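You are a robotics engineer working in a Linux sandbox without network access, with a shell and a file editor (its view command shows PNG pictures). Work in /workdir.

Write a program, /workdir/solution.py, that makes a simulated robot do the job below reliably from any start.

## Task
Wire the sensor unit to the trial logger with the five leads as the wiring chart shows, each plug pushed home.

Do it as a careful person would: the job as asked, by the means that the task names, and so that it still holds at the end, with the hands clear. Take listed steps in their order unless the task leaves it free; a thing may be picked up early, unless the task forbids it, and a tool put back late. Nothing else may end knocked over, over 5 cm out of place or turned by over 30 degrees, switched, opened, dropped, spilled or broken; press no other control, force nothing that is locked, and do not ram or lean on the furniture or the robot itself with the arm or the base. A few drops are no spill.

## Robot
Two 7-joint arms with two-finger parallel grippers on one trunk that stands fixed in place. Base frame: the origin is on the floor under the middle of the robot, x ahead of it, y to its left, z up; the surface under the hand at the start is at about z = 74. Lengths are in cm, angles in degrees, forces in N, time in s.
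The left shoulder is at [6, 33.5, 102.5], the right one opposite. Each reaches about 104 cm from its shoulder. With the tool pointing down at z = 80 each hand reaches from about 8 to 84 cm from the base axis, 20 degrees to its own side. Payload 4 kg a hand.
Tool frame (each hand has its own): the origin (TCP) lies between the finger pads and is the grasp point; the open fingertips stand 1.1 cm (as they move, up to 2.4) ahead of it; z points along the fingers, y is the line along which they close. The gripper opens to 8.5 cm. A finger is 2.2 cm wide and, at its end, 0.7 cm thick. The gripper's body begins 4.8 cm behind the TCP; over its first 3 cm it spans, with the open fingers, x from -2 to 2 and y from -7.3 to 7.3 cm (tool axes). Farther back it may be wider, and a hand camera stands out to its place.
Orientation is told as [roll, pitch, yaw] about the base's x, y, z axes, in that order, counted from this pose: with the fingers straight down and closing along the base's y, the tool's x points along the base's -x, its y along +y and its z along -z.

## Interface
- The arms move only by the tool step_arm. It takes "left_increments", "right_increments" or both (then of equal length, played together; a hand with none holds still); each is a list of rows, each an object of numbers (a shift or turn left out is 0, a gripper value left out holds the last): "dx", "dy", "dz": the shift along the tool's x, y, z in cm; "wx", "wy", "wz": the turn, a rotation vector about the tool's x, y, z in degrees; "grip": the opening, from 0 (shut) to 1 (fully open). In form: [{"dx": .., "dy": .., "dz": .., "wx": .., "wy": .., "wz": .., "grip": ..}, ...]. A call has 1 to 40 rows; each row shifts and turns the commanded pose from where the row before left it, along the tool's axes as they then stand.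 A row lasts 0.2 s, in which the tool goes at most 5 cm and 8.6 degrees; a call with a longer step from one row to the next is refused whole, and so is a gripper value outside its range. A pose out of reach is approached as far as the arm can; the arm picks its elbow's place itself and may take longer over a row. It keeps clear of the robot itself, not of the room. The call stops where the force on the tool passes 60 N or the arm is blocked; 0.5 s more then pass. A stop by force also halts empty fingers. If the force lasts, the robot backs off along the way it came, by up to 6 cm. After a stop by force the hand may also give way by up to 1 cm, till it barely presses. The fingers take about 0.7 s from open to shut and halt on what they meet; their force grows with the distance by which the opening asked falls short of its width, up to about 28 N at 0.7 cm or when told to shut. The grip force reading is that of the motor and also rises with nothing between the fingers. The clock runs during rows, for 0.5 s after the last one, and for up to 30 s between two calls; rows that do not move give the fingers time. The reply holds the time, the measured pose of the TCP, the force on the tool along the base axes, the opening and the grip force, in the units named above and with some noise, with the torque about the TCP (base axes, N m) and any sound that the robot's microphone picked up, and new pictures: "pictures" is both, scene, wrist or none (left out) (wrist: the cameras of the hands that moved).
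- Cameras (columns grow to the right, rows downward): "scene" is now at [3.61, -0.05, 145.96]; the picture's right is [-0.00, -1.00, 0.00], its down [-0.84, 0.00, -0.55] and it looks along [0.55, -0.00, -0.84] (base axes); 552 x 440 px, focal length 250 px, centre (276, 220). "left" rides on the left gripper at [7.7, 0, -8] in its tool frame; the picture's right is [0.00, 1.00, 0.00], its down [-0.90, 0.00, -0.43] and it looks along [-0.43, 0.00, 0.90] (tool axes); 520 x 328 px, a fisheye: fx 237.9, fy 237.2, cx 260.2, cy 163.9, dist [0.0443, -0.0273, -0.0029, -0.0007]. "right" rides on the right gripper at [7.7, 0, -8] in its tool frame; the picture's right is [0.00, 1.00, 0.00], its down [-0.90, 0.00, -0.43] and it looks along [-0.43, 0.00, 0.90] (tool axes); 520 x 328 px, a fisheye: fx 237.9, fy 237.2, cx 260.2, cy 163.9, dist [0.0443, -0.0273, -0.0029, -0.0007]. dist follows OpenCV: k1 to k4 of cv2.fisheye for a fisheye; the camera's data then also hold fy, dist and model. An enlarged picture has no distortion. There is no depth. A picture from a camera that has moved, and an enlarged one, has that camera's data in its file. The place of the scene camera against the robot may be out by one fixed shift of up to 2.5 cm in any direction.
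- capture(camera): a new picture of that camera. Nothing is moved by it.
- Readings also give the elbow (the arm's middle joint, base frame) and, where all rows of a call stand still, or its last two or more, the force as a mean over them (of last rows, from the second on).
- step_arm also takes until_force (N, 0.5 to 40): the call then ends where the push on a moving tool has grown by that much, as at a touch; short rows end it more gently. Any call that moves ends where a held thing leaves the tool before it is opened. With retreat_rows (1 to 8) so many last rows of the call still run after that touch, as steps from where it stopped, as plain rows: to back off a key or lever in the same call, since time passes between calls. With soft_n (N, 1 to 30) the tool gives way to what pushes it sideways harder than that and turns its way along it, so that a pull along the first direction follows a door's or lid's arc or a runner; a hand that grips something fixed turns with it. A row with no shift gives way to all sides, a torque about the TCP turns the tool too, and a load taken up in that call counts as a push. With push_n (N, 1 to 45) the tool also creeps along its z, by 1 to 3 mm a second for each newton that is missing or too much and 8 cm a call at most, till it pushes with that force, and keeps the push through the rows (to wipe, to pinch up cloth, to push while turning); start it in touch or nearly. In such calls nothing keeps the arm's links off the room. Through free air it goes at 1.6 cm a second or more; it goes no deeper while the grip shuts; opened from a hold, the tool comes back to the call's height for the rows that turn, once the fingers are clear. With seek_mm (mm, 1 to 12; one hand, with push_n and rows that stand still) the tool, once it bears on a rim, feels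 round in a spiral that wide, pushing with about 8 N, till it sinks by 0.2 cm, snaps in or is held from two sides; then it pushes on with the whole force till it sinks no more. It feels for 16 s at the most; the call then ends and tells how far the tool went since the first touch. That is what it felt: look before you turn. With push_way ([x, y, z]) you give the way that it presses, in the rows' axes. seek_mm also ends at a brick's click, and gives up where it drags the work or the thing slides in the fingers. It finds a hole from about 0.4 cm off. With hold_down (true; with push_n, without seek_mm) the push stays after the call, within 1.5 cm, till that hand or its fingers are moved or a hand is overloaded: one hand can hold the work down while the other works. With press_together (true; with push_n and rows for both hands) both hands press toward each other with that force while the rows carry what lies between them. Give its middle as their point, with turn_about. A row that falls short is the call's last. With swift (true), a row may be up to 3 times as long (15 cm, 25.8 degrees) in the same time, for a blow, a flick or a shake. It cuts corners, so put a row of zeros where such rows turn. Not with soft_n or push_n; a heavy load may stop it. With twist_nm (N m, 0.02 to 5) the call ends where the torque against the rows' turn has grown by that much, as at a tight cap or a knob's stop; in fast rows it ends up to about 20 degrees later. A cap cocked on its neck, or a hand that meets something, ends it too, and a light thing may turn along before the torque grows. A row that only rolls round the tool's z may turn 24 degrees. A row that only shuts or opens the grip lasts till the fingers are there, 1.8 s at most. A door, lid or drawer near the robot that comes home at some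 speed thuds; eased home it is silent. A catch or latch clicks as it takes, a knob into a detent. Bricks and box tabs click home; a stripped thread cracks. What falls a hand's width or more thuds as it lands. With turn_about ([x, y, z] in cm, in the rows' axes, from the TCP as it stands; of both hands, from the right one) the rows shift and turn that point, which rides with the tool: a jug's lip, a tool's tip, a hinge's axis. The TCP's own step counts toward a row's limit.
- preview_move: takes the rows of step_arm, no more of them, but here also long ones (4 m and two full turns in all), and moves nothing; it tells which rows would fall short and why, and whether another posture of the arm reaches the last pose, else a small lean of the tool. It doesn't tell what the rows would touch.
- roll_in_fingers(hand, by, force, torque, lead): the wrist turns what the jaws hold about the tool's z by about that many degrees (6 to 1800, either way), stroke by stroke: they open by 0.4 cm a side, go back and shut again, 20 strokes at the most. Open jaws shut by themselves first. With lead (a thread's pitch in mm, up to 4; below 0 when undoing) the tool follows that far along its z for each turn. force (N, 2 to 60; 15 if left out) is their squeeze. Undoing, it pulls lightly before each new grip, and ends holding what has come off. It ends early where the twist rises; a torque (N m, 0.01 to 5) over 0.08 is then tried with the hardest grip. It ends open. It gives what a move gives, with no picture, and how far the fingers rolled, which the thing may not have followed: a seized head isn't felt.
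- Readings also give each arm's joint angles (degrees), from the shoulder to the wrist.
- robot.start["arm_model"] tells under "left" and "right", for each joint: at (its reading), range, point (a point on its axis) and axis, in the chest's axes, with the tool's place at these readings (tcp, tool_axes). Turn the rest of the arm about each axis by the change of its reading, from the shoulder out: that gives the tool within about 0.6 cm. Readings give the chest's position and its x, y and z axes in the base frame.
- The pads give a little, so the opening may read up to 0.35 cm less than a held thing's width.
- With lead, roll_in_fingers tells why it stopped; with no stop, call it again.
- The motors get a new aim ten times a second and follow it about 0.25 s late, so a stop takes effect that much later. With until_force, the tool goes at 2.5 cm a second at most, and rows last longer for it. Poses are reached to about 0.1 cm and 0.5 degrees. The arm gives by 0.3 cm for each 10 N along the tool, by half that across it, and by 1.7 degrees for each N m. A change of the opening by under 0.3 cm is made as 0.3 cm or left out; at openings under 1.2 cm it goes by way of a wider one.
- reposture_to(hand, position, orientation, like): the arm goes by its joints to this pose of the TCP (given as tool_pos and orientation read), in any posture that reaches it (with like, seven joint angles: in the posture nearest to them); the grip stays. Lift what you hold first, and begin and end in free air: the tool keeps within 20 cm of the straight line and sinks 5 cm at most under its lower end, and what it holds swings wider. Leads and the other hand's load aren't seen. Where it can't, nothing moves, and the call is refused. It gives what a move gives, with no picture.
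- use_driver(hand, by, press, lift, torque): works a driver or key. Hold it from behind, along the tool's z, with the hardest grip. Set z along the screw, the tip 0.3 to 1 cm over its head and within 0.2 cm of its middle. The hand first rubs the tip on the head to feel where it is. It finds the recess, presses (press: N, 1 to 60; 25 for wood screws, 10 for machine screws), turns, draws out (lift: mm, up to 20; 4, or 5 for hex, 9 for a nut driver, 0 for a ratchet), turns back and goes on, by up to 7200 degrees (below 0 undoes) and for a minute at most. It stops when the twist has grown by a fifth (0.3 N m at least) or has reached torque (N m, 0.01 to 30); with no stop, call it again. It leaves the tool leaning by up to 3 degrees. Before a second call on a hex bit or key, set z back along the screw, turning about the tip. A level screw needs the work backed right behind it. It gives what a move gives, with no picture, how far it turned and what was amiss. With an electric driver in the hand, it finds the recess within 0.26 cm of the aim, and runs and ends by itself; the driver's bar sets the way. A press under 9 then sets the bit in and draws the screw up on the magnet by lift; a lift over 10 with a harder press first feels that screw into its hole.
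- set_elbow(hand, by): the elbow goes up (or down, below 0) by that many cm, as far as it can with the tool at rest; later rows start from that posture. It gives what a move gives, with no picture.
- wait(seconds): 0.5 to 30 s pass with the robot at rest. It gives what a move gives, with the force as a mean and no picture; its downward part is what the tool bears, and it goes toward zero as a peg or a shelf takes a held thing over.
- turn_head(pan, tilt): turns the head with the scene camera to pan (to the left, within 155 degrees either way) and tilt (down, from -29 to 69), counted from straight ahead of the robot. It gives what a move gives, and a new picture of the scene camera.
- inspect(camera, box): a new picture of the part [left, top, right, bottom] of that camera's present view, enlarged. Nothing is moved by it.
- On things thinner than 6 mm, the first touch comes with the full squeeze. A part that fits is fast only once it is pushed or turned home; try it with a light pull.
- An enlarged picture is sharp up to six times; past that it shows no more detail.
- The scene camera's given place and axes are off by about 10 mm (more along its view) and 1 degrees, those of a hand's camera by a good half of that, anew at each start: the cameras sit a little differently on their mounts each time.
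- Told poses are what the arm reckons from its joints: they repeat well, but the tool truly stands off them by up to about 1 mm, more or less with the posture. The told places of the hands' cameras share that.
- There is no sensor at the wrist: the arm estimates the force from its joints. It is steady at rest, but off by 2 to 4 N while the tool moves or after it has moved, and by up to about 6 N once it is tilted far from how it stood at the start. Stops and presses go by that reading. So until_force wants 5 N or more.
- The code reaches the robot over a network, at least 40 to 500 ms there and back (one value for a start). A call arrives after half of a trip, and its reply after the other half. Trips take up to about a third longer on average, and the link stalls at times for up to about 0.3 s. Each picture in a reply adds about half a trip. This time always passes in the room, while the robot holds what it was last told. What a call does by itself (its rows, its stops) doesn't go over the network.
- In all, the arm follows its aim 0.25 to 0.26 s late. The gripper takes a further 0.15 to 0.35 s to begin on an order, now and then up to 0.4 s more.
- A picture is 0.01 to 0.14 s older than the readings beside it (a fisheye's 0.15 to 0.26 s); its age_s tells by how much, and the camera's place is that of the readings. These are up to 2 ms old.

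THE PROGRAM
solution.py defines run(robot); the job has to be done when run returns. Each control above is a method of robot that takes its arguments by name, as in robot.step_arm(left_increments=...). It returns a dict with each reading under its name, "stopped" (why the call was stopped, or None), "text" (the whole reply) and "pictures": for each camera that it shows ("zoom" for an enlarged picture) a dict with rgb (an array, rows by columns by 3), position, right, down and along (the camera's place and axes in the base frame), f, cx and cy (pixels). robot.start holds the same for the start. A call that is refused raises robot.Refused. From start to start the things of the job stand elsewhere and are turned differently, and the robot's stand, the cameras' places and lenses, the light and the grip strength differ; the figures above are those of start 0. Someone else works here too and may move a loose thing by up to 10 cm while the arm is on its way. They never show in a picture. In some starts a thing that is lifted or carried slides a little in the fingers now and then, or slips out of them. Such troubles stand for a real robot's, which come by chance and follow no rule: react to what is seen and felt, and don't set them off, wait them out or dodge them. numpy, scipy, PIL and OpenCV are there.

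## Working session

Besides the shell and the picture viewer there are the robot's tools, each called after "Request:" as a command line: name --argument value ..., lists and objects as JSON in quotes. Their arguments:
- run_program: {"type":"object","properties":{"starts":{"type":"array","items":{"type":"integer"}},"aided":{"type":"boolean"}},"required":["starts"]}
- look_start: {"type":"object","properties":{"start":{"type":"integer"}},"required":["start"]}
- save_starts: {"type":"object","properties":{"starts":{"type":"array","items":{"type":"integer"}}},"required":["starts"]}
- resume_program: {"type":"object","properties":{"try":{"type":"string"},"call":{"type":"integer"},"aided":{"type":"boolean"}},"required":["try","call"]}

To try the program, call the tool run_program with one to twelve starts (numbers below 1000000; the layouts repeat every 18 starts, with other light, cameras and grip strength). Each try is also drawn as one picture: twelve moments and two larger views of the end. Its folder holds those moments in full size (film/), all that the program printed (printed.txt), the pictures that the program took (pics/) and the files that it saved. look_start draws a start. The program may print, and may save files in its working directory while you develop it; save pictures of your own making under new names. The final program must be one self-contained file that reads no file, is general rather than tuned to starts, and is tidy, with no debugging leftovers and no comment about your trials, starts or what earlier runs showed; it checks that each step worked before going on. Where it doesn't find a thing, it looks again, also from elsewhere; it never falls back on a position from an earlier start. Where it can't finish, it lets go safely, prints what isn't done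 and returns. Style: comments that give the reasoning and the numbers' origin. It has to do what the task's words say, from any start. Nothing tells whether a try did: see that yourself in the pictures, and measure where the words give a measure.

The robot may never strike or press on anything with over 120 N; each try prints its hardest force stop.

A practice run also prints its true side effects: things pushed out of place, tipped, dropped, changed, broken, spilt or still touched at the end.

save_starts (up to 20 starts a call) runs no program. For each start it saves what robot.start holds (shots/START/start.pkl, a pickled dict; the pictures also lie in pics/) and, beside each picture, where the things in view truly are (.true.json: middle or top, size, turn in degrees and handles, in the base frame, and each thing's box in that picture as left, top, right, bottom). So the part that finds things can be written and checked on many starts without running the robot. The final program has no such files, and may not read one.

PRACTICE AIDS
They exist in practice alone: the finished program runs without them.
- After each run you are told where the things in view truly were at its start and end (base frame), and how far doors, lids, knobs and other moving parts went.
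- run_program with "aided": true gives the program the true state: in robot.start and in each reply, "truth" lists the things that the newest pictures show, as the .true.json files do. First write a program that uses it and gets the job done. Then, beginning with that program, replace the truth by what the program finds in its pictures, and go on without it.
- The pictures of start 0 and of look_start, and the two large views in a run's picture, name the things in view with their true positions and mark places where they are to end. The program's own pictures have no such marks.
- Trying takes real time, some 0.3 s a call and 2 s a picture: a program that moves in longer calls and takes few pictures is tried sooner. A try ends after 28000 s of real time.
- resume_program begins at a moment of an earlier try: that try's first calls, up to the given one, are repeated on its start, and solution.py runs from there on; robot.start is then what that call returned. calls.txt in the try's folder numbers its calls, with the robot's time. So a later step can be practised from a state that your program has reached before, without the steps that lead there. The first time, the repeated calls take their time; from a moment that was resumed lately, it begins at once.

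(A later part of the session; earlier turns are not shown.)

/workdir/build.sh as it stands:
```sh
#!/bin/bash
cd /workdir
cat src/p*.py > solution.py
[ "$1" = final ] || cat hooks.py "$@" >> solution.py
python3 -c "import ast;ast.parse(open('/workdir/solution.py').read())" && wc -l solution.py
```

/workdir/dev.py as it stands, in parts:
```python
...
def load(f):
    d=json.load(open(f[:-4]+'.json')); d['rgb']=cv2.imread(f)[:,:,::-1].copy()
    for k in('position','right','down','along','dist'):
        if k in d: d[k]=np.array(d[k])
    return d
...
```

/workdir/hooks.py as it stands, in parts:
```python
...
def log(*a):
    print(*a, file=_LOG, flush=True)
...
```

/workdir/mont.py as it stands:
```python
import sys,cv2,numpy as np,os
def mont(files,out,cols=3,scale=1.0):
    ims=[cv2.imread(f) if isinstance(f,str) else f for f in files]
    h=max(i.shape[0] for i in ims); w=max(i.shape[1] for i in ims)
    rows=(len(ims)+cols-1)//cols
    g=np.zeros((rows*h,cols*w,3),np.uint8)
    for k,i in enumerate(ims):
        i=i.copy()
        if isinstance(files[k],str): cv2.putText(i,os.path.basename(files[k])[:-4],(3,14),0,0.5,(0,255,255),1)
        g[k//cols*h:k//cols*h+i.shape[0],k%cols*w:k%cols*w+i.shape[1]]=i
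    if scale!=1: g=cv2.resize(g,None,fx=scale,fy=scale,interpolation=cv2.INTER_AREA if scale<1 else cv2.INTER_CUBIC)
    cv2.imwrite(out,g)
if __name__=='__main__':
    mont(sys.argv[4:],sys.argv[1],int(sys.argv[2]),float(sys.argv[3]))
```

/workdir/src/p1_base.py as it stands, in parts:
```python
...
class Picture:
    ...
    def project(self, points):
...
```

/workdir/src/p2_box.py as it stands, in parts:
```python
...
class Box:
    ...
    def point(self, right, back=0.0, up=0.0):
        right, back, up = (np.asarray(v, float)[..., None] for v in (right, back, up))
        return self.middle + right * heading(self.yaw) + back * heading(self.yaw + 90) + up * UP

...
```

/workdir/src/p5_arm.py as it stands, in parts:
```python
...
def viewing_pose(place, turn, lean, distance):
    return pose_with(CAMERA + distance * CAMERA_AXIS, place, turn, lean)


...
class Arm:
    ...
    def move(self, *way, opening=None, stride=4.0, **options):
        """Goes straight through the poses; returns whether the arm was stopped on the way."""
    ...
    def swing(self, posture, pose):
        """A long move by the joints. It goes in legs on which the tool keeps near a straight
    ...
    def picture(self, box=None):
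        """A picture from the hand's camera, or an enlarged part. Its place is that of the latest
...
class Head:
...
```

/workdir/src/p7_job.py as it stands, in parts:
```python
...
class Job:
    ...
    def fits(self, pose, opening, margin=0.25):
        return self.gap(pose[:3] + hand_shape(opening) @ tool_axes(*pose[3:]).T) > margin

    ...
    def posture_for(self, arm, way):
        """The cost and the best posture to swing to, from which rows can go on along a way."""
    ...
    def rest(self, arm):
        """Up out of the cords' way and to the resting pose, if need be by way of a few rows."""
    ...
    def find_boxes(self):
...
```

```bash
cd /workdir && sed -n 88,330p runs/014_start0/log.txt | cut -c1-230
```

```text
  = pinned None
  = crowding 0.00
>> plan_plugging [<green [55.58, 31.72, 74.7] az90.0 el0.0> 0 {}]
  = plan_plugging [62.09 left <green [0.08, 0.0, 2.63] az0.0 el40.0> [5,51,-37,82,-122,-91,34] [-1,36,-40,98,-119,-41,-70] [-181.77 7 20]]
>> plug_in [<green [55.58, 31.72, 74.7] az90.0 el0.0> 0 [62.09 left <green [0.08, 0.0, 2.63] az0.0 el40.0> [5,51,-37,82,-122,-91,34] [-1,36,-40,98,-119,-41,-70] [-181.77 7 20]]]
>> take [left [5,51,-37,82,-122,-91,34] <green [0.08, 0.0, 2.63] az0.0 el40.0> <green [55.58, 31.72, 74.7] az90.0 el0.0> 2.80]
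   #41 repo t99.1 l [55.53,29.99,89.6] o39.9,-89.8 F[2.9,0.8,0.2] w8.53/0.1 q[5,51,-36,82,-122,-90,34] 
   #42 step t100.8 l [55.59,26.94,83.71] o40.0,-90.3 F[3.8,-0.8,0.3] w5.51/0.1 q[9,57,-35,81,-121,-88,29] 
   #44 capture left pic17
  = fit_plug [<green [55.74, 31.96, 74.68] az92.5 el-0.3> 0.81]
   #45 step t103.9 l [55.79,30.3,78.8] o40.2,-87.6 F[2.1,-0.2,0.4] w2.86/0.0 q[7,61,-32,82,-119,-83,26] 
   #46 step t105.6 l [55.82,30.15,76.68] o40.1,-87.6 F[3.2,-0.4,-0.5] w2.86/0.1 q[7,63,-31,82,-118,-82,25] 
   #47 step t107.1 l [55.8,30.17,76.65] o40.1,-87.7 F[3.2,-0.4,-0.5] w1.39/28.2 q[7,63,-31,82,-118,-82,25] 
  = take [55.81,30.21,76.64,92.47,40.0]
   #48 step t108.3 l [55.86,30.15,80.74] o39.5,-87.3 F[4.9,-2.5,-0.9] w1.39/27.6 q[6,59,-33,82,-120,-84,27] 
        true [55.7, 32.9, 78.7] tilt 90
   #50 inspect left pic18
  = fit_plug [<green [55.79, 31.96, 78.67] az92.9 el-2.0> 0.94]
  = fit_plug [<green [55.81, 31.96, 78.59] az93.2 el-1.5> 0.97]
  = measure_hold <green [0.12, 0.01, 2.7] az-0.7 el41.6>
   #51 step t111.4 l [55.79,30.23,89.66] o40.1,-87.6 F[1.7,-0.9,0.2] w1.39/27.6 q[6,51,-34,79,-124,-92,35] 
        true [55.6, 33.0, 87.7] tilt 90
   #52 repo t117.9 l [62.62,13.47,93.26] o-28.4,-2.1 F[2.0,0.8,2.1] w1.36/27.6 q[-1,36,-40,96,-123,-42,-66] 
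        true [63.4, 13.5, 90.0] tilt 24
>> enter_socket [left <green [0.12, 0.01, 2.7] az-0.7 el41.6> 0 [-181.77 7 20]]
   #54 capture left pic19
  = track [<box [71.7, 17.16, 78.77] -91.7> 0.87]
  = track [<box [71.71, 17.16, 78.77] -91.7> 0.88]
  = solve_sightings [[0.16,0.08,1.25,-0.24,0.28,0.23] [<box [71.69, 17.13, 78.79] -91.8>] 0.06]
  = refine_box {0, 1, 2, 4}
   #55 step t122.0 l [69.61,13.2,86.21] o-48.2,-1.5 F[0.6,0.0,2.3] w1.36/27.5 q[10,45,-23,105,-60,-34,-129] 
        true [71.4, 13.2, 83.4] tilt 5
   #57 inspect left pic20
  = fit_plug [<green [71.52, 13.22, 84.44] az179.2 el-87.3> 0.93]
  = fit_plug [<green [71.59, 13.21, 84.44] az175.8 el-86.4> 0.93]
  = measure_hold <green [0.06, 0.07, 2.61] az-0.1 el39.2>
  = solve_sightings [[0.16,0.08,1.25,-0.24,0.28,0.23] [<box [71.68, 17.12, 78.8] -91.8>] 0.04]
  = refine_box {0, 1, 2, 4}
   #58 step t124.9 l [69.52,13.14,85.66] o-51.2,-1.5 F[2.1,1.0,2.8] w1.36/28.3 q[9,47,-25,108,-51,-39,-137] 
        true [71.5, 13.1, 82.9] tilt 2
   #59 step t127.3 l [69.66,13.09,83.97] o-51.2,-2.1 F[-0.9,-0.1,9.1] w1.36/27.7 q[9,50,-25,108,-50,-41,-138] 
        true [71.6, 13.1, 81.3] tilt 2
  = enter_socket [<green [0.06, 0.07, 2.61] az-0.1 el39.2> 1.11]
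>> push [left 1.89 -181.77]
   #60 step t128.8 l [69.62,13.14,81.46] o-53.1,-1.5 F[-0.8,1.4,26.1] w1.36/27.7 q[9,54,-25,108,-44,-47,-144] heard: snap
        true [71.5, 13.1, 79.4] tilt 0
   #61 step t129.8 l [69.64,13.09,81.52] o-51.2,-1.7 F[3.1,-0.5,5.8] w1.36/28.1 q[9,53,-25,108,-46,-44,-141] 
        true [71.5, 13.1, 79.4] tilt 0
>> let_go [left green 0]
   #62 step t131.2 l [69.43,13.13,81.21] o-50.7,-1.7 F[2.5,-0.7,4.1] w2.18/0.1 q[9,53,-25,108,-46,-44,-141] 
        true [71.5, 13.1, 79.4] tilt 0
   #63 step t132.9 l [65.56,13.21,84.41] o-50.8,-1.7 F[2.1,-0.6,2.9] w2.18/0.0 q[10,47,-27,115,-49,-45,-142] 
        true [71.5, 13.1, 79.4] tilt 0
   #65 inspect left pic21
  = fit_plug [<green [71.59, 13.12, 80.43] az-171.7 el-88.9> 1.00]
  = measure_rise 0.03
  = let_go 0.03
   #66 step t136.9 l [62.51,13.41,93.05] o-30.6,-1.7 F[1.3,0.6,0.8] w2.18/0.2 q[0,35,-39,99,-119,-39,-71] 
        true [71.5, 13.1, 79.4] tilt 0
>> rest [left]
   #67 repo t144.1 l [42.04,54.04,101.97] o28.1,-64.9 F[1.7,0.6,0.7] w2.18/0.0 q[-43,27,-48,93,-136,-86,50] 
        true [71.5, 13.1, 79.4] tilt 0
  = step True
>> look []
   #68 inspect scene pic22
   #69 inspect scene pic23
   #70 inspect scene pic24
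  = track [<box [71.61, 17.11, 78.8] -91.8> 0.90]
  = track [<box [70.85, -7.9, 78.82] -103.8> 0.97]
>> step []
>> loose_ends []
  = loose_ends [[189.92 <red [53.64, 18.23, 74.7] az60.0 el0.0> 0 <red [45.64, -28.48, 74.7] az-95.0 el0.0>] [174.51 <red [45.64, -28.48, 74.7] az-95.0 el0.0> 1 <red [53.64, 18.23, 74.7] az60.0 el0.0>] [126.61 <blue [60.51, 19.05,
  = pinned None
  = pinned None
  = pinned None
  = pinned None
  = crowding 0.00
>> plan_plugging [<green [58.66, -12.92, 74.7] az-115.0 el0.0> 1 {}]
>> plan_plugging [<green [58.66, -9.92, 74.7] az-75.0 el0.0> 1 {} [50.00 60.00]]
  = plan_plugging [72.02 left <green [-0.16, 0.0, 2.62] az0.0 el50.0> [15,44,-11,95,-77,32,120] [30,55,-41,54,49,68,127] [-193.77 7 20]]
>> plan_shift [<green [58.66, -12.92, 74.7] az-115.0 el0.0> <green [58.66, -9.92, 74.7] az-75.0 el0.0> [left right]]
>> posture_for [left [[58.66,-12.92,89.75,-115.0,0.0] [59.93,-10.21,83.75,-115.0,0.0] [58.66,-12.92,76.75,-115.0,0.0] [58.66,-9.92,76.75,-75.0,0.0] [58.66,-9.92,89.75,-75.0,0.0]]]
  = posture_for [63.79 [37,68,-27,21,-155,-93,-111]]
>> posture_for [left [[58.66,-12.92,89.75,65.0,0.0] [57.4,-15.64,83.75,65.0,0.0] [58.66,-12.92,76.75,65.0,-0.0] [58.66,-9.92,76.75,105.0,-0.0] [58.66,-9.92,89.75,105.0,0.0]]]
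  = posture_for [51.29 [37,68,-26,21,-156,-93,69]]
>> posture_for [right [[58.66,-12.92,89.75,-115.0,0.0] [59.93,-10.21,83.75,-115.0,0.0] [58.66,-12.92,76.75,-115.0,0.0] [58.66,-9.92,76.75,-75.0,0.0] [58.66,-9.92,89.75,-75.0,0.0]]]
  = posture_for [9.38 [0,49,-43,72,-147,-71,22]]
>> posture_for [right [[58.66,-12.92,89.75,65.0,0.0] [57.4,-15.64,83.75,65.0,0.0] [58.66,-12.92,76.75,65.0,-0.0] [58.66,-9.92,76.75,105.0,-0.0] [58.66,-9.92,89.75,105.0,0.0]]]
  = posture_for [inf None]
  = plan_shift [9.38 right <green [0.0, 0.0, 2.05] az0.0 el0.0> [0,49,-43,72,-147,-71,22]]
>> shift [<green [58.66, -12.92, 74.7] az-115.0 el0.0> <green [58.66, -9.92, 74.7] az-75.0 el0.0> [9.38 right <green [0.0, 0.0, 2.05] az0.0 el0.0> [0,49,-43,72,-147,-71,22]]]
>> take [right [0,49,-43,72,-147,-71,22] <green [0.0, 0.0, 2.05] az0.0 el0.0> <green [58.66, -12.92, 74.7] az-115.0 el0.0> 2.20]
   #71 repo t154.0 r [58.69,-12.92,89.74] o0.1,65.1 F[0.6,-4.2,-0.8] w8.53/0.0 q[-1,50,-45,72,-145,-72,20] 
        true [71.5, 13.1, 79.4] tilt 0
   #72 step t155.3 r [59.91,-10.17,83.76] o0.0,65.1 F[-2.3,-0.8,-0.1] w5.51/0.0 q[4,55,-42,71,-144,-67,18] 
        true [71.5, 13.1, 79.4] tilt 0
   #74 capture right pic25
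  = fit_plug [<green [58.54, -12.97, 74.66] az-118.5 el0.2> 0.79]
   #75 step t158.4 r [58.59,-13.0,78.89] o0.0,61.4 F[-0.5,0.0,2.7] w2.24/0.1 q[1,56,-39,79,-141,-58,13] 
        true [71.5, 13.1, 79.4] tilt 0
   #76 step t160.2 r [58.5,-12.95,76.68] o0.0,61.4 F[-0.2,-2.1,1.3] w2.24/0.1 q[1,58,-38,80,-140,-56,12] 
        true [71.5, 13.1, 79.4] tilt 0
   #77 step t161.6 r [58.5,-12.95,76.71] o0.0,61.4 F[-0.3,-2.1,1.6] w1.39/27.6 q[1,58,-38,80,-140,-56,12] 
        true [71.5, 13.1, 79.4] tilt 0
  = take [58.54,-12.97,76.71,-118.52,0.0]
   #78 step t164.6 r [58.66,-9.91,76.97] o-0.1,105.1 F[0.0,-1.6,0.6] w1.36/27.7 q[1,63,-48,76,-132,-62,50] 
        true [71.5, 13.1, 79.4] tilt 0
        true [59.0, -11.0, 75.1] tilt 92
   #79 step t166.1 r [58.66,-9.89,76.9] o-0.2,105.0 F[-0.2,-2.4,1.8] w3.57/0.1 q[1,63,-48,76,-132,-62,50] 
        true [71.5, 13.1, 79.4] tilt 0
>> rest [right]
   #80 step t167.7 r [58.63,-9.92,88.09] o-0.2,105.1 F[1.7,-1.1,-0.2] w3.57/0.2 q[0,54,-52,71,-138,-73,54] 
        true [71.5, 13.1, 79.4] tilt 0
   #81 repo t170.8 r [41.98,-54.0,102.03] o27.8,65.0 F[-0.1,-1.9,0.7] w3.57/0.1 q[-43,27,-48,93,-136,-86,51] 
        true [71.5, 13.1, 79.4] tilt 0
  = step True
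>> look []
   #82 inspect scene pic26
   #83 inspect scene pic27
   #84 inspect scene pic28
  = track [<box [71.61, 17.11, 78.8] -91.8> 0.90]
  = track [<box [70.85, -7.9, 78.82] -103.8> 0.97]
>> step []
>> loose_ends []
  = loose_ends [[190.01 <red [53.64, 18.23, 74.7] az60.0 el0.0> 0 <red [45.64, -28.68, 74.7] az-95.0 el0.0>] [174.51 <red [45.64, -28.68, 74.7] az-95.0 el0.0> 1 <red [53.64, 18.23, 74.7] az60.0 el0.0>] [126.61 <blue [60.51, 19.05,
  = pinned None
  = pinned None
  = pinned None
  = pinned None
  = crowding 0.00
>> plan_plugging [<green [58.21, -10.62, 74.7] az-100.0 el0.0> 1 {}]
>> plan_plugging [<green [49.21, -10.62, 74.7] az-105.0 el0.0> 1 {} [50.00 60.00]]
>> plan_plugging [<green [52.21, -1.62, 74.7] az-135.0 el0.0> 1 {} [50.00 60.00]]
>> plan_plugging [<green [52.21, -1.62, 74.7] az-120.0 el0.0> 1 {} [50.00 60.00]]
>> plan_plugging [<green [52.21, -1.62, 74.7] az-105.0 el0.0> 1 {} [50.00 60.00]]
>> plan_plugging [<green [52.21, 1.38, 74.7] az-135.0 el0.0> 1 {} [50.00 60.00]]
>> plan_plugging [<green [52.21, 1.38, 74.7] az-120.0 el0.0> 1 {} [50.00 60.00]]
>> plan_plugging [<green [52.21, 1.38, 74.7] az-105.0 el0.0> 1 {} [50.00 60.00]]
  = step False
real 137.80759286880493
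```

```bash
cd /workdir && cat runs/014_start12/log.txt | cut -c1-200 | head -70; cat pic.py
```

```text
   #1 step t1.5 l [35.98,45.01,108.59] o-0.2,0.1 F[1.4,0.9,0.2] w8.53/0.1 q[12,1,35,99,0,81,-157] 
>> rest [left]
   #2 repo t7.6 l [73.63,46.44,122.44] o-31.5,-66.2 F[1.7,0.2,-0.5] w8.53/0.0 q[-16,14,-6,96,-62,-2,-60] 
   #3 repo t13.9 l [41.94,54.02,101.99] o28.2,-64.9 F[2.1,-0.2,-1.7] w8.53/0.1 q[-43,27,-49,93,-136,-87,50] 
   #4 step t19.7 r [35.9,-45.04,106.96] o0.0,0.0 F[0.5,1.1,1.6] w8.53/0.1 q[-79,45,-112,99,42,99,148] 
>> rest [right]
   #5 repo t24.6 r [64.16,-20.93,124.94] o55.5,-64.9 F[-1.1,-1.4,2.0] w8.53/0.1 q[-66,39,-87,96,-28,21,103] 
   #6 repo t28.8 r [70.74,-52.5,113.05] o46.3,108.1 F[0.1,0.4,2.4] w8.53/0.0 q[-53,31,-63,95,-92,-38,72] 
   #7 repo t32.2 r [41.99,-54.03,102.05] o27.9,64.7 F[0.9,-0.2,2.0] w8.53/0.0 q[-44,28,-50,93,-136,-87,50] 
   #8 turn_head  pic1
>> survey []
>> find_boxes []
   #9 inspect scene pic2
   #10 inspect scene pic3
  = solve_sightings [[0.0,0.0,0.0,0.0,0.0,0.0] [<box [54.17, 23.89, 78.76] -93.9>] 1.90]
  = refine_box {0, 1, 2, 3, 4}
  = solve_sightings [[0.0,0.0,0.0,0.0,0.0,0.0] [<box [54.32, 0.01, 78.75] -105.2>] 1.62]
  = refine_box {0, 1, 2, 3, 4}
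   #11 step t37.1 l [41.95,54.01,102.01] o28.2,-64.9 F[0.7,0.6,-1.9] w8.53/0.0 q[-43,27,-49,93,-136,-87,50] 
>> calibrate_hand [left 0]
>> posture_for [left [[54.17,18.07,92.38,90.0,35.0] [54.17,18.07,92.38,90.0,35.0]]]
  = posture_for [12.52 [26,47,-16,71,-142,-90,41]]
   #12 repo t41.2 l [54.2,18.05,92.33] o35.1,-89.8 F[1.8,0.7,-2.9] w8.53/0.0 q[26,47,-16,70,-142,-90,41] 
   #14 capture left pic4
  = solve_sightings [[-0.1,0.1,-0.14,0.18,0.05,0.01] [<box [56.65, 26.53, 78.75] -94.1>] 0.09]
>> posture_for [left [[53.48,23.86,86.87,40.0,30.0] [53.48,23.86,86.87,40.0,30.0]]]
  = posture_for [11.25 [7,35,-30,111,-113,-50,58]]
   #15 repo t46.1 l [53.5,23.85,86.89] o29.9,-140.0 F[1.4,1.2,-0.9] w8.53/0.1 q[8,34,-29,112,-114,-49,58] 
   #17 capture left pic5
  = solve_sightings [[-0.22,-0.21,-0.17,0.39,0.04,0.04] [<box [56.53, 26.74, 78.75] -94.1>] 0.07]
>> posture_for [left [[58.82,20.47,84.96,110.0,50.0] [58.82,20.47,84.96,110.0,50.0]]]
  = posture_for [inf None]
>> posture_for [left [[54.13,28.13,90.35,150.0,-5.0] [54.13,28.13,90.35,150.0,-5.0]]]
  = posture_for [11.80 [-27,39,-52,95,-145,-58,-5]]
   #18 repo t52.2 l [54.08,28.11,90.35] o-5.0,-29.9 F[0.1,1.5,-1.9] w8.53/0.1 q[-27,39,-52,95,-146,-57,-5] 
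   #20 capture left pic6
  = solve_sightings [[-0.21,-0.33,-0.36,0.58,-0.05,-0.14] [<box [56.6, 26.73, 78.93] -94.3>] 0.05]
>> posture_for [left [[53.11,26.43,86.34,185.0,-25.0] [53.11,26.43,86.34,185.0,-25.0]]]
  = posture_for [32.53 [-25,37,-53,121,-100,-38,-90]]
   #21 repo t59.3 l [53.14,26.44,86.4] o-24.9,5.0 F[2.0,2.7,-0.5] w8.53/0.1 q[-23,35,-50,121,-102,-35,-88] 
   #23 capture left pic7
  = solve_sightings [[-0.22,-0.36,-0.39,0.65,-0.07,-0.13] [<box [56.6, 26.73, 78.94] -94.3>] 0.07]
>> rest [left]
   #24 repo t69.4 l [42.03,53.95,101.99] o27.8,-64.9 F[1.6,0.8,-2.3] w8.53/0.0 q[-44,27,-50,93,-136,-87,50] 
   #25 step t70.4 r [41.99,-54.02,102.04] o27.9,64.8 F[-0.1,-1.4,1.3] w8.53/0.0 q[-44,28,-50,93,-136,-87,50] 
>> calibrate_hand [right 1]
>> posture_for [right [[54.32,5.83,92.38,-90.0,35.0] [54.32,5.83,92.38,-90.0,35.0]]]
  = posture_for [inf None]
>> posture_for [right [[51.15,2.67,86.87,-40.0,30.0] [51.15,2.67,86.87,-40.0,30.0]]]
  = posture_for [inf None]
>> posture_for [right [[56.6,6.28,84.96,-110.0,50.0] [56.6,6.28,84.96,-110.0,50.0]]]
  = posture_for [inf None]
>> posture_for [right [[51.91,-1.38,90.35,-150.0,-5.0] [51.91,-1.38,90.35,-150.0,-5.0]]]
  = posture_for [inf None]
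>> posture_for [right [[50.83,0.31,86.17,-185.0,-25.0] [50.83,0.31,86.17,-185.0,-25.0]]]
  = posture_for [24.31 [22,43,-40,98,-114,-52,-102]]
   #26 repo t79.3 r [50.81,0.31,86.23] o-24.9,-4.7 F[0.2,-1.7,1.8] w8.53/0.1 q[23,42,-38,98,-115,-51,-100] 
   #28 capture right pic8
  = solve_sightings [[-0.06,-0.17,0.09,-0.13,0.23,0.3] [<box [56.37, 1.4, 78.77] -106.0>] 0.07]
!! calibrate_hand the right hand saw too little of the sockets
!! survey the right hand saw too little of the sockets
Traceback (most recent call last):
  File "solution.py", line 1486, in run
    try: _run(_Spy(robot))
         ~~~~^^^^^^^^^^^^^
  File "solution.py", line 1416, in run
    Job(robot).work()
    ~~~~~~~~~~~~~~~^^
  File "solution.py", line 1402, in work
    self.survey()
# python3 pic.py run out cols scale n1 n2 ...   (n = pic number in log.txt; negative from the end)
import sys,glob
from mont import mont
fs=[f for f in sorted(glob.glob(f'/workdir/runs/{sys.argv[1]}/pics/*.png')) if '/000_' not in f]
mont([fs[int(n)-1 if int(n)>0 else int(n)] for n in sys.argv[5:]],sys.argv[2],int(sys.argv[3]),float(sys.argv[4]))
```

```bash
cd /workdir && python3 pic.py 014_start0 v/a.png 2 0.8 22 26 && python3 pic.py 014_start1 v/b.png 2 0.8 -3 -2 && python3 pic.py 014_start15 v/c.png 2 0.8 -3 -1 && grep -n "inspect scene" runs/014_start15/log.txt | head -30; sed -n 85,215p runs/014_start15/log.txt | grep -v posture_for | cut -c1-220
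```

```text
14:   #10 inspect scene pic2
15:   #11 inspect scene pic3
70:   #37 inspect scene pic11
71:   #38 inspect scene pic12
75:   #39 inspect scene pic13
76:   #40 inspect scene pic14
77:   #41 inspect scene pic15
81:   #42 inspect scene pic16
82:   #43 inspect scene pic17
125:   #63 inspect scene pic19
126:   #64 inspect scene pic20
127:   #65 inspect scene pic21
178:   #85 inspect scene pic23
179:   #86 inspect scene pic24
180:   #87 inspect scene pic25
278:   #115 inspect scene pic31
279:   #116 inspect scene pic32
280:   #117 inspect scene pic33
349:   #131 inspect scene pic35
350:   #132 inspect scene pic36
351:   #133 inspect scene pic37
441:   #162 inspect scene pic43
442:   #163 inspect scene pic44
443:   #164 inspect scene pic45
533:   #200 inspect scene pic51
534:   #201 inspect scene pic52
535:   #202 inspect scene pic53
623:   #230 inspect scene pic59
624:   #231 inspect scene pic60
625:   #232 inspect scene pic61
>> loose_ends []
  = loose_ends [[129.19 <red [42.79, 7.48, 74.7] az90.0 el0.0> 0 <red [43.92, -40.22, 74.7] az-90.0 el0.0>] [113.77 <red [43.92, -40.22, 74.7] az-90.0 el0.0> 1 <red [42.79, 7.48, 74.7] az90.0 el0.0>] [124.61 <blue [54.04
  = pinned None
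  = pinned [1 [58.54,-18.31,74.7]]
>> free_lead [[<blue [54.04, 8.88, 74.7] az100.0 el0.0> <blue [63.92, -38.15, 74.7] az-75.0 el0.0>] 1 [58.54,-18.31,74.7]]
>> plan_shift [<blue [63.92, -38.15, 74.7] az-75.0 el0.0> <blue [50.88, -37.88, 74.7] az-75.0 el0.0> [right]]
  = plan_shift [7.91 right <blue [0.0, 0.0, 2.05] az0.0 el0.0> [-27,53,-49,68,-142,-75,86]]
   #44 step t105.8 l [42.02,53.98,102.03] o27.9,-65.0 F[-0.1,0.2,0.4] w0.0/25.8 q[-44,27,-49,93,-136,-86,50] 
   #45 repo t112.0 l [65.71,-7.46,91.83] o-18.4,-3.0 F[0.4,-1.0,-2.4] w0.0/25.4 q[29,60,-38,44,-130,-76,-55] 
   #46 repo t113.5 l [63.46,-14.08,90.61] o-20.1,3.2 F[1.5,0.3,-1.1] w0.0/25.7 q[35,62,-37,40,-130,-75,-64] 
   #47 step t114.9 l [63.47,-13.91,82.09] o-19.9,3.2 F[-1.2,-0.5,-1.4] w0.0/26.2 q[34,67,-35,47,-127,-66,-70] 
   #48 step t116.7 l [63.62,-13.97,81.34] o-20.4,3.3 F[-4.8,4.4,19.2] w0.0/21.7 q[34,67,-35,47,-126,-65,-71] 
>> shift [<blue [63.92, -38.15, 74.7] az-75.0 el0.0> <blue [50.88, -37.88, 74.7] az-75.0 el0.0> [7.91 right <blue [0.0, 0.0, 2.05] az0.0 el0.0> [-27,53,-49,68,-142,-75,86]]]
>> take [right [-27,53,-49,68,-142,-75,86] <blue [0.0, 0.0, 2.05] az0.0 el0.0> <blue [63.92, -38.15, 74.7] az-75.0 el0.0> 2.20]
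   #49 repo t119.5 r [63.85,-38.1,89.77] o0.1,105.1 F[-1.1,-1.3,0.4] w8.51/0.0 q[-27,53,-50,68,-141,-76,85] 
   #50 step t120.7 r [63.2,-35.31,83.75] o0.2,105.1 F[0.6,0.2,1.1] w5.51/0.1 q[-25,56,-48,74,-138,-67,79] 
   #52 capture right pic18
  = fit_plug [<blue [63.83, -38.0, 74.67] az-78.2 el0.6> 0.95]
   #53 step t124.6 r [63.81,-38.03,78.91] o-0.1,101.9 F[0.3,-1.2,1.5] w2.18/0.0 q[-27,61,-46,74,-136,-64,78] 
   #54 step t126.3 r [63.81,-37.97,76.66] o-0.1,101.6 F[-0.2,-0.3,0.6] w2.18/0.0 q[-26,62,-45,75,-134,-61,77] 
   #55 step t127.7 r [63.86,-37.96,76.71] o-0.1,101.5 F[-0.6,-0.3,0.1] w1.41/31.7 q[-26,62,-45,75,-134,-61,77] 
  = take [63.83,-38.0,76.72,-78.16,0.0]
   #56 step t131.1 r [51.2,-37.54,77.13] o-0.3,104.9 F[5.1,3.4,0.6] w1.41/31.6 q[-34,51,-45,104,-131,-46,69] 
   #57 step t134.0 r [51.41,-37.33,77.34] o-0.3,104.7 F[0.1,0.4,0.1] w3.55/0.2 q[-34,51,-45,104,-131,-46,69] 
>> rest [right]
   #58 step t135.4 r [51.06,-37.86,87.66] o-0.1,105.1 F[-0.1,-0.1,-1.5] w3.55/0.0 q[-39,43,-54,98,-141,-61,77] 
   #59 repo t137.8 r [41.96,-54.02,102.0] o27.9,65.2 F[0.9,-0.3,-0.9] w3.55/0.2 q[-44,27,-49,93,-136,-87,50] 
   #60 step t139.2 l [63.47,-13.96,88.29] o-19.8,3.2 F[1.1,0.0,-2.8] w0.0/25.0 q[34,63,-37,42,-129,-73,-66] 
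>> rest [left]
   #61 step t141.4 l [48.46,0.97,100.43] o-0.2,-16.7 F[1.3,0.0,-0.8] w0.0/25.5 q[11,42,-55,69,-146,-85,-44] 
   #62 repo t147.1 l [41.99,53.99,101.99] o28.0,-64.8 F[1.0,-0.3,-0.4] w0.0/25.4 q[-44,27,-49,93,-136,-87,50] 
  = free_lead True
  = step True
>> look []
   #63 inspect scene pic19
   #64 inspect scene pic20
   #65 inspect scene pic21
  = track [<box [62.84, 6.89, 78.77] -89.1> 0.94]
  = track [<box [59.52, -18.36, 78.8] -87.0> 0.90]
>> step []
>> loose_ends []
  = loose_ends [[129.19 <red [42.79, 7.48, 74.7] az90.0 el0.0> 0 <red [43.92, -40.22, 74.7] az-90.0 el0.0>] [113.76 <red [43.92, -40.22, 74.7] az-90.0 el0.0> 1 <red [42.79, 7.48, 74.7] az90.0 el0.0>] [125.41 <blue [54.62
  = pinned None
  = pinned [1 [57.94,-18.44,74.7]]
>> free_lead [[<blue [54.62, 7.1, 74.7] az100.0 el0.0> <blue [51.17, -38.42, 74.7] az-105.0 el0.0>] 1 [57.94,-18.44,74.7]]
>> plan_shift [<blue [51.17, -38.42, 74.7] az-105.0 el0.0> <blue [38.13, -38.16, 74.7] az-105.0 el0.0> [right]]
  = plan_shift [48.19 right <blue [0.0, 0.0, 2.05] az0.0 el0.0> [-45,48,-68,96,-133,-69,41]]
   #66 step t151.9 l [42.01,53.99,101.99] o27.9,-64.8 F[0.9,-0.2,-0.4] w0.0/26.0 q[-44,27,-49,93,-136,-87,50] 
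   #67 repo t158.2 l [65.7,-7.5,91.72] o-18.2,-3.2 F[0.5,-2.0,-1.5] w0.0/26.0 q[29,60,-38,44,-130,-76,-54] 
   #68 repo t159.8 l [63.46,-14.15,90.46] o-20.1,3.2 F[0.5,-0.7,-2.4] w0.0/25.8 q[36,62,-36,40,-130,-75,-64] 
   #69 step t161.2 l [63.51,-14.11,82.04] o-20.1,3.2 F[0.1,-1.8,-0.7] w0.0/26.0 q[34,67,-35,47,-127,-66,-70] 
   #70 step t163.1 l [63.49,-14.12,81.35] o-20.3,3.3 F[-7.7,5.0,19.5] w0.0/21.9 q[34,67,-35,47,-127,-65,-71] 
>> shift [<blue [51.17, -38.42, 74.7] az-105.0 el0.0> <blue [38.13, -38.16, 74.7] az-105.0 el0.0> [48.19 right <blue [0.0, 0.0, 2.05] az0.0 el0.0> [-45,48,-68,96,-133,-69,41]]]
>> take [right [-45,48,-68,96,-133,-69,41] <blue [0.0, 0.0, 2.05] az0.0 el0.0> <blue [51.17, -38.42, 74.7] az-105.0 el0.0> 2.20]
   #71 repo t164.9 r [51.15,-38.47,89.71] o0.2,74.8 F[-0.3,-0.9,0.0] w3.55/0.1 q[-45,47,-67,96,-134,-69,41] 
   #72 step t166.2 r [51.97,-35.41,83.76] o0.2,75.4 F[-0.7,-0.3,0.1] w5.55/0.0 q[-38,52,-62,99,-129,-62,35] 
   #74 capture right pic22
  = fit_plug [<blue [51.25, -38.14, 74.67] az-99.5 el0.3> 0.87]
   #75 step t169.2 r [51.27,-38.11,78.83] o-0.3,80.3 F[0.7,0.0,0.3] w2.26/0.2 q[-41,56,-59,102,-123,-57,38] 
   #76 step t170.8 r [51.23,-38.1,76.76] o-0.2,80.3 F[0.0,-0.4,1.4] w2.26/0.0 q[-40,58,-57,103,-120,-55,37] 
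   #77 step t172.4 r [51.27,-38.11,76.79] o-0.2,80.3 F[0.2,-0.3,0.9] w1.41/32.4 q[-40,58,-57,103,-120,-55,37] 
  = take [51.25,-38.14,76.72,-99.55,0.0]
   #78 step t175.9 r [38.52,-38.06,77.8] o0.0,75.0 F[2.4,2.3,21.1] w1.41/31.5 q[-47,47,-56,128,-115,-42,19] 
        true [38.3, -39.2, 75.8] tilt 87
   #79 step t178.1 r [38.75,-38.03,77.87] o-0.1,74.8 F[0.1,0.5,0.3] w3.55/0.1 q[-47,46,-56,128,-115,-41,19] 
        true [38.1, -38.7, 76.0] tilt 89
>> rest [right]
   #80 step t179.5 r [38.26,-38.21,87.05] o0.1,75.1 F[0.7,0.7,-0.7] w3.55/0.1 q[-57,39,-70,121,-135,-56,36] 
        true [38.1, -38.7, 76.0] tilt 89
   #81 repo t182.1 r [42.03,-53.97,102.03] o27.9,64.8 F[-0.3,0.1,0.0] w3.55/0.1 q[-43,27,-49,93,-136,-87,50] 
        true [38.1, -38.7, 76.0] tilt 89
   #82 step t183.5 l [63.46,-14.09,88.37] o-19.7,3.3 F[1.1,-0.5,-2.5] w0.0/25.7 q[35,63,-37,42,-129,-73,-66] 
        true [38.1, -38.7, 76.0] tilt 89
>> rest [left]
   #83 step t185.8 l [48.42,0.91,100.55] o0.0,-16.8 F[0.9,-1.8,-1.2] w0.0/26.0 q[11,42,-55,68,-146,-85,-44] 
        true [38.1, -38.7, 76.0] tilt 89
   #84 repo t191.6 l [41.95,54.05,102.01] o27.8,-64.9 F[1.0,-0.3,0.2] w0.0/26.1 q[-44,27,-49,93,-136,-87,50] 
        true [38.1, -38.7, 76.0] tilt 89
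  = free_lead True
  = step True
>> look []
   #85 inspect scene pic23
   #86 inspect scene pic24
   #87 inspect scene pic25
  = track [<box [62.84, 6.89, 78.77] -89.1> 0.94]
  = track [<box [59.2, -18.22, 78.8] -89.3> 0.89]
>> step []
>> loose_ends []
  = loose_ends [[179.22 <red [42.79, 7.48, 74.7] az90.0 el0.0> 0 <red [43.92, -40.3, 74.7] az-90.0 el0.0>] [163.76 <red [43.92, -40.3, 74.7] az-90.0 el0.0> 1 <red [42.79, 7.48, 74.7] az90.0 el0.0>] [127.46 <blue [56.92, 
  = pinned None
  = pinned [1 [58.06,-18.44,74.7]]
>> free_lead [[<blue [56.92, -1.57, 74.7] az90.0 el0.0> <blue [39.49, -38.67, 74.7] az-145.0 el0.0>] 1 [58.06,-18.44,74.7]]
>> plan_shift [<blue [56.92, -1.57, 74.7] az90.0 el0.0> <blue [43.99, -3.3, 74.7] az90.0 el0.0> [left]]
>> plan_shift [<blue [39.49, -38.67, 74.7] az-145.0 el0.0> <blue [26.46, -38.41, 74.7] az-145.0 el0.0> [right]]
  = free_lead False
  = pinned None
  = pinned None
  = crowding 1.13
  = crowding 0.00
```

View /workdir/v/a.png

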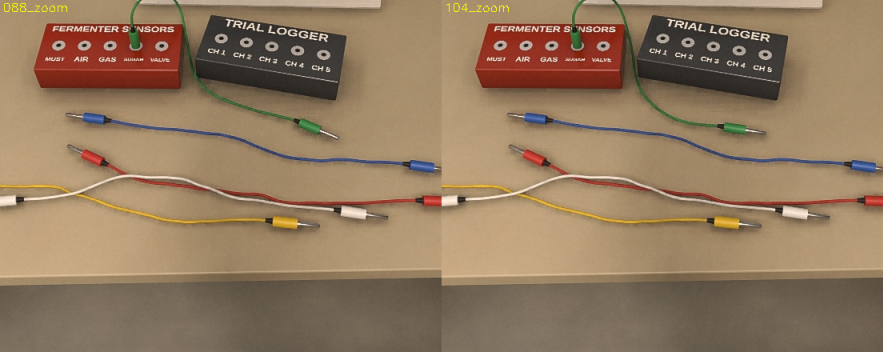

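View /workdir/v/b.png

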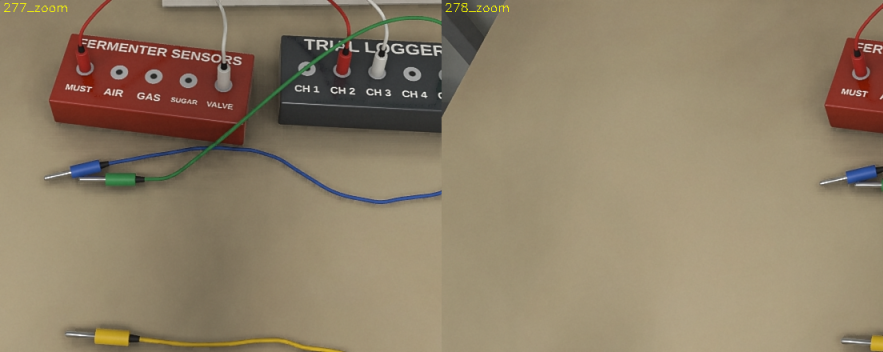

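View /workdir/v/c.png

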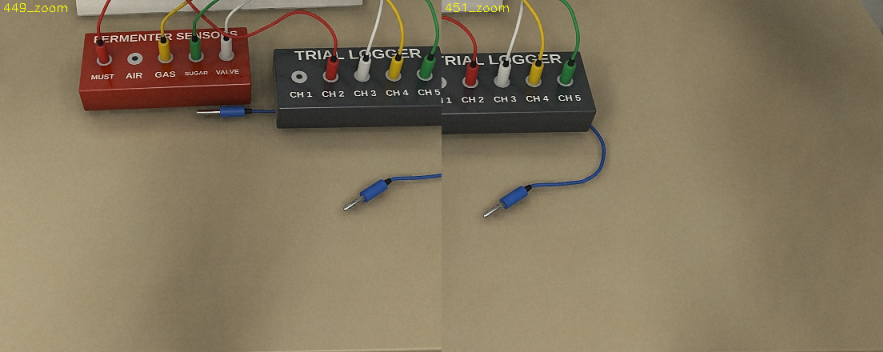

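```bash
cd /workdir && python3 pic.py 014_start15 v/a.png 2 1.0 13 15 19 21 23 25 && for s in 6 8 15; do python3 - <<E
import json,glob
for f in glob.glob('shots/$s/pics/*scene*.true.json')+glob.glob('shots/$s/*scene*.true.json'):
    d=json.load(open(f))
    for t in (d if isinstance(d,list) else d.get('things',d)):
        if 'plug' not in t['name']: print($s,t)
E
done; cat runs/014_start15/printed.txt | tail -20
```

```text
6 {'name': 'red lead', 'centre': [44.9, -5.0, 74.3], 'corners': [[43.3, -26.3, 74.7], [43.3, -26.3, 74.7], [45.5, 16.3, 74.7], [45.5, 16.3, 74.7]], 'top_z': 74.7, 'box': [228, 243, 377, 259]}
6 {'name': 'blue lead', 'centre': [56.0, -2.2, 74.3], 'corners': [[55.3, 19.3, 74.7], [56.8, -23.6, 74.7], [56.8, -23.6, 74.7], [55.3, 19.3, 74.7]], 'top_z': 74.7, 'box': [223, 215, 362, 222]}
6 {'name': 'yellow lead', 'centre': [36.8, 6.1, 74.3], 'corners': [[36.5, -15.4, 74.7], [36.5, -15.4, 74.7], [37.2, 27.5, 74.7], [37.2, 27.5, 74.7]], 'top_z': 74.7, 'box': [183, 269, 340, 281]}
6 {'name': 'green lead', 'centre': [61.6, 15.5, 74.3], 'corners': [[58.6, -5.8, 74.7], [58.6, -5.8, 74.7], [64.5, 36.8, 74.7], [64.5, 36.8, 74.7]], 'top_z': 74.7, 'box': [174, 191, 304, 212]}
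6 {'name': 'white lead', 'centre': [45.3, 6.3, 74.3], 'corners': [[41.7, 27.4, 74.7], [48.3, -15.0, 74.7], [48.3, -15.0, 74.7], [41.7, 27.4, 74.7]], 'top_z': 74.7, 'box': [187, 240, 336, 256]}
6 {'name': 'trial logger', 'centre': [67.2, -6.8, 76.4], 'size': [22.0, 10.0, 4.8], 'yaw': -89.0, 'tilt': 0, 'foot_top_z': [74.0, 78.8], 'box': [273, 170, 345, 203]}
8 {'name': 'red lead', 'centre': [46.1, -6.6, 74.3], 'corners': [[42.9, 14.7, 74.8], [48.7, -28.0, 74.7], [48.7, -28.0, 74.7], [42.9, 14.7, 74.8]], 'top_z': 74.8, 'box': [237, 237, 381, 253]}
8 {'name': 'blue lead', 'centre': [58.1, -1.5, 74.2], 'corners': [[55.1, 19.8, 74.7], [61.3, -22.8, 74.6], [61.3, -22.8, 74.6], [55.1, 19.8, 74.7]], 'top_z': 74.7, 'box': [225, 204, 358, 218]}
8 {'name': 'yellow lead', 'centre': [31.9, 2.7, 74.3], 'corners': [[31.3, 24.2, 74.7], [32.6, -18.8, 74.7], [32.6, -18.8, 74.7], [31.3, 24.2, 74.7]], 'top_z': 74.7, 'box': [198, 287, 358, 294]}
8 {'name': 'green lead', 'centre': [50.3, 14.2, 74.3], 'corners': [[48.6, 35.6, 74.7], [52.1, -7.3, 74.7], [52.1, -7.3, 74.7], [48.6, 35.6, 74.7]], 'top_z': 74.7, 'box': [170, 226, 311, 236]}
8 {'name': 'white lead', 'centre': [43.5, 13.9, 74.3], 'corners': [[43.5, 35.4, 74.7], [43.5, -7.5, 74.7], [43.5, -7.5, 74.7], [43.5, 35.4, 74.7]], 'top_z': 74.7, 'box': [166, 247, 313, 256]}
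8 {'name': 'trial logger', 'centre': [62.7, -9.5, 76.5], 'size': [22.0, 10.0, 4.8], 'yaw': -92.0, 'tilt': 1, 'foot_top_z': [74.0, 78.9], 'box': [282, 179, 355, 214]}
15 {'name': 'red lead', 'centre': [43.4, -16.3, 74.3], 'corners': [[42.9, 5.1, 74.7], [43.9, -37.8, 74.7], [43.9, -37.8, 74.7], [42.9, 5.1, 74.7]], 'top_z': 74.7, 'box': [260, 234, 400, 240]}
15 {'name': 'blue lead', 'centre': [59.0, -14.7, 74.3], 'corners': [[54.5, 6.4, 74.7], [63.2, -35.7, 74.7], [63.2, -35.7, 74.7], [54.5, 6.4, 74.7]], 'top_z': 74.7, 'box': [258, 186, 379, 208]}
15 {'name': 'yellow lead', 'centre': [29.9, -5.7, 74.3], 'corners': [[29.5, -27.2, 74.7], [29.5, -27.2, 74.7], [30.2, 15.8, 74.7], [30.2, 15.8, 74.7]], 'top_z': 74.7, 'box': [221, 276, 374, 284]}
15 {'name': 'green lead', 'centre': [39.5, -14.8, 74.3], 'corners': [[39.4, -36.3, 74.7], [39.4, -36.3, 74.7], [40.4, 6.7, 74.7], [40.4, 6.7, 74.7]], 'top_z': 74.7, 'box': [255, 246, 398, 253]}
15 {'name': 'white lead', 'centre': [37.0, 0.4, 74.3], 'corners': [[32.1, -20.2, 74.6], [32.1, -20.2, 74.6], [37.3, 21.8, 74.7], [37.3, 21.8, 74.7]], 'top_z': 74.7, 'box': [203, 251, 347, 272]}
15 {'name': 'sensor unit', 'centre': [62.8, 6.9, 76.4], 'size': [22.0, 10.0, 4.8], 'yaw': -89.0, 'tilt': 0, 'foot_top_z': [74.0, 78.8], 'box': [221, 168, 289, 200]}
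the fingers came down on something
the fingers came down on something
the fingers came down on something
nothing to do
```

View /workdir/v/a.png

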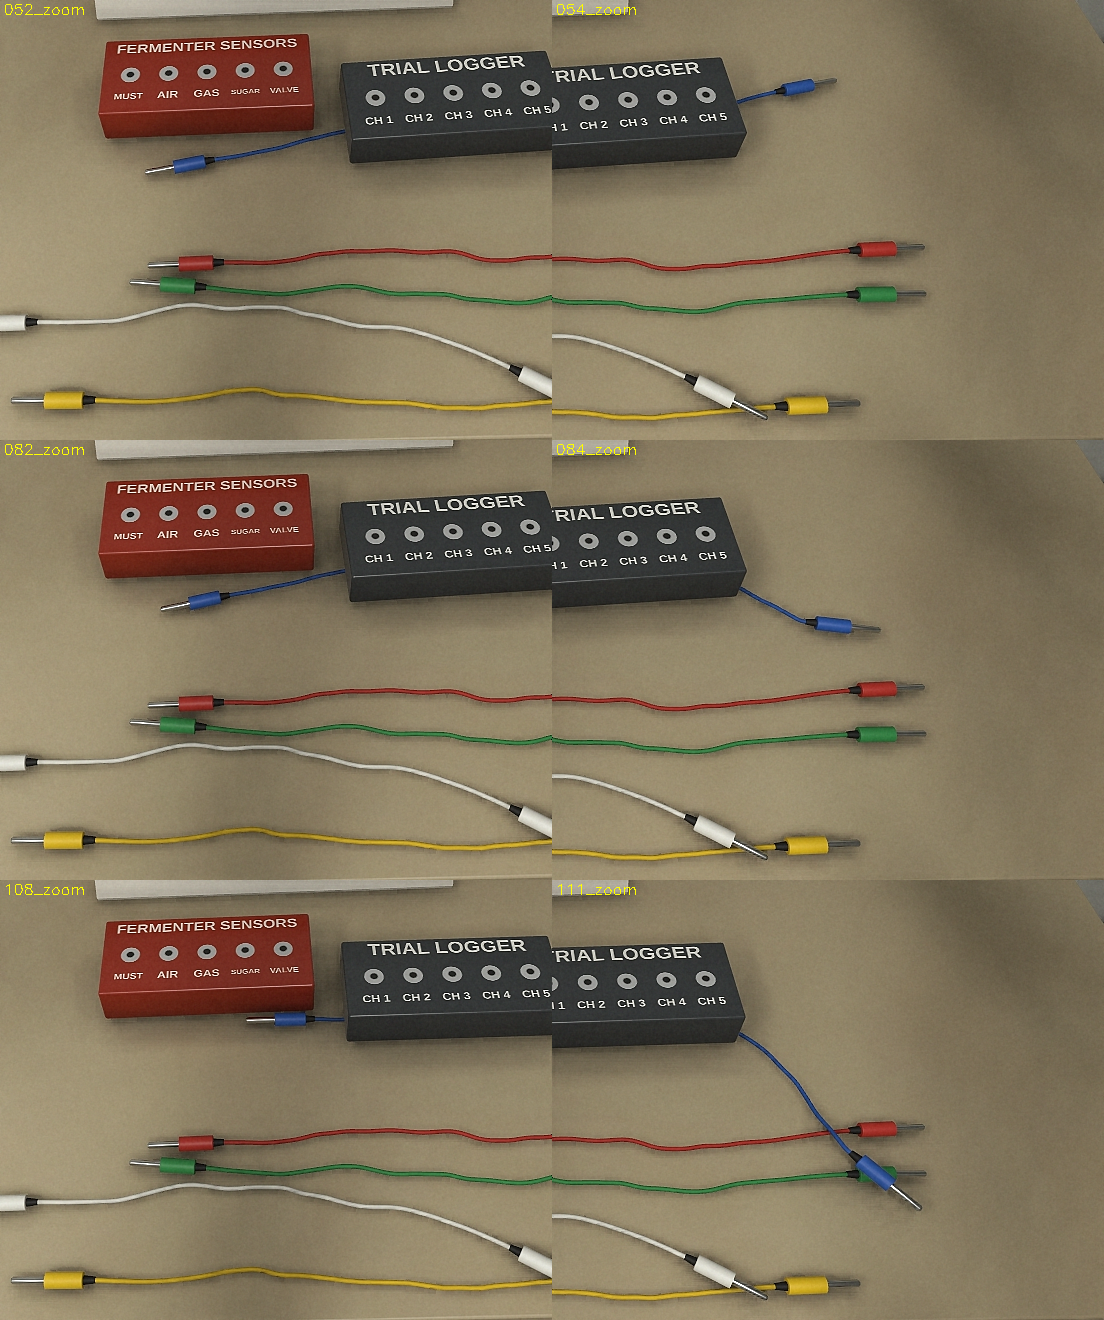

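```bash
cd /workdir && sed -n 14,70p runs/014_start15/log.txt | grep solve_s | cut -c1-200; cat > e2.py <<'E'

def _work(self):
    for arm in self.arms:
        arm.move(np.r_[arm.rest_pose[0] - 6, arm.side * 45, arm.pose[2:]])
        self.rest(arm)
    self.head = Head(self.robot)
    self.find_boxes()
    arm = self.arms[1]
    box = self.boxes[1]
    for place, turn, lean, d in ((box.point(9, -5, -4.4), 0, 75, 24), (box.point(9, -5, -4.4), 30, 85, 26), (box.point(11, -2, -4.4), 70, 80, 28)):
        pose = viewing_pose(place, turn, lean, d)
        log("pose", pose, self.fits(pose, 4, 1))
        _, posture = self.posture_for(arm, [pose, pose])
        if posture is None: continue
        try: arm.swing(posture, pose)
        except Trouble: continue
        p = arm.picture()
        u = p.project(place)
        arm.picture([int(u[0]-70), int(u[1]-45), int(u[0]+70), int(u[1]+45)])
Job.work = _work
E
./build.sh e2.py
```

```text
  = solve_sightings [[0.0,0.0,0.0,0.0,0.0,0.0] [<box [61.38, 7.91, 78.78] -87.0>] 0.18]
  = solve_sightings [[0.0,0.0,0.0,0.0,0.0,0.0] [<box [58.54, -17.47, 78.83] -85.4>] 0.18]
  = solve_sightings [[-0.08,0.02,0.57,0.02,0.02,0.09] [<box [62.64, 6.29, 78.81] -89.2>] 0.02]
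  = solve_sightings [[-0.42,-0.46,0.62,-0.13,0.05,0.09] [<box [62.82, 6.89, 78.82] -89.2>] 0.04]
  = solve_sightings [[-0.4,-0.43,0.68,-0.24,0.05,0.17] [<box [62.83, 6.89, 78.77] -89.1>] 0.04]
  = solve_sightings [[0.04,0.01,-0.52,0.03,-0.0,0.05] [<box [59.44, -18.56, 78.8] -86.8>] 0.03]
  = solve_sightings [[0.2,0.09,-0.6,0.21,-0.09,0.06] [<box [59.24, -18.4, 78.8] -86.8>] 0.08]
  = solve_sightings [[0.07,0.02,-0.75,0.39,-0.3,0.13] [<box [59.27, -18.35, 78.93] -86.8>] 0.07]
  = solve_sightings [[0.01,-0.02,-0.72,0.48,-0.4,0.14] [<box [59.29, -18.34, 78.91] -86.8>] 0.11]
1509 solution.py
```

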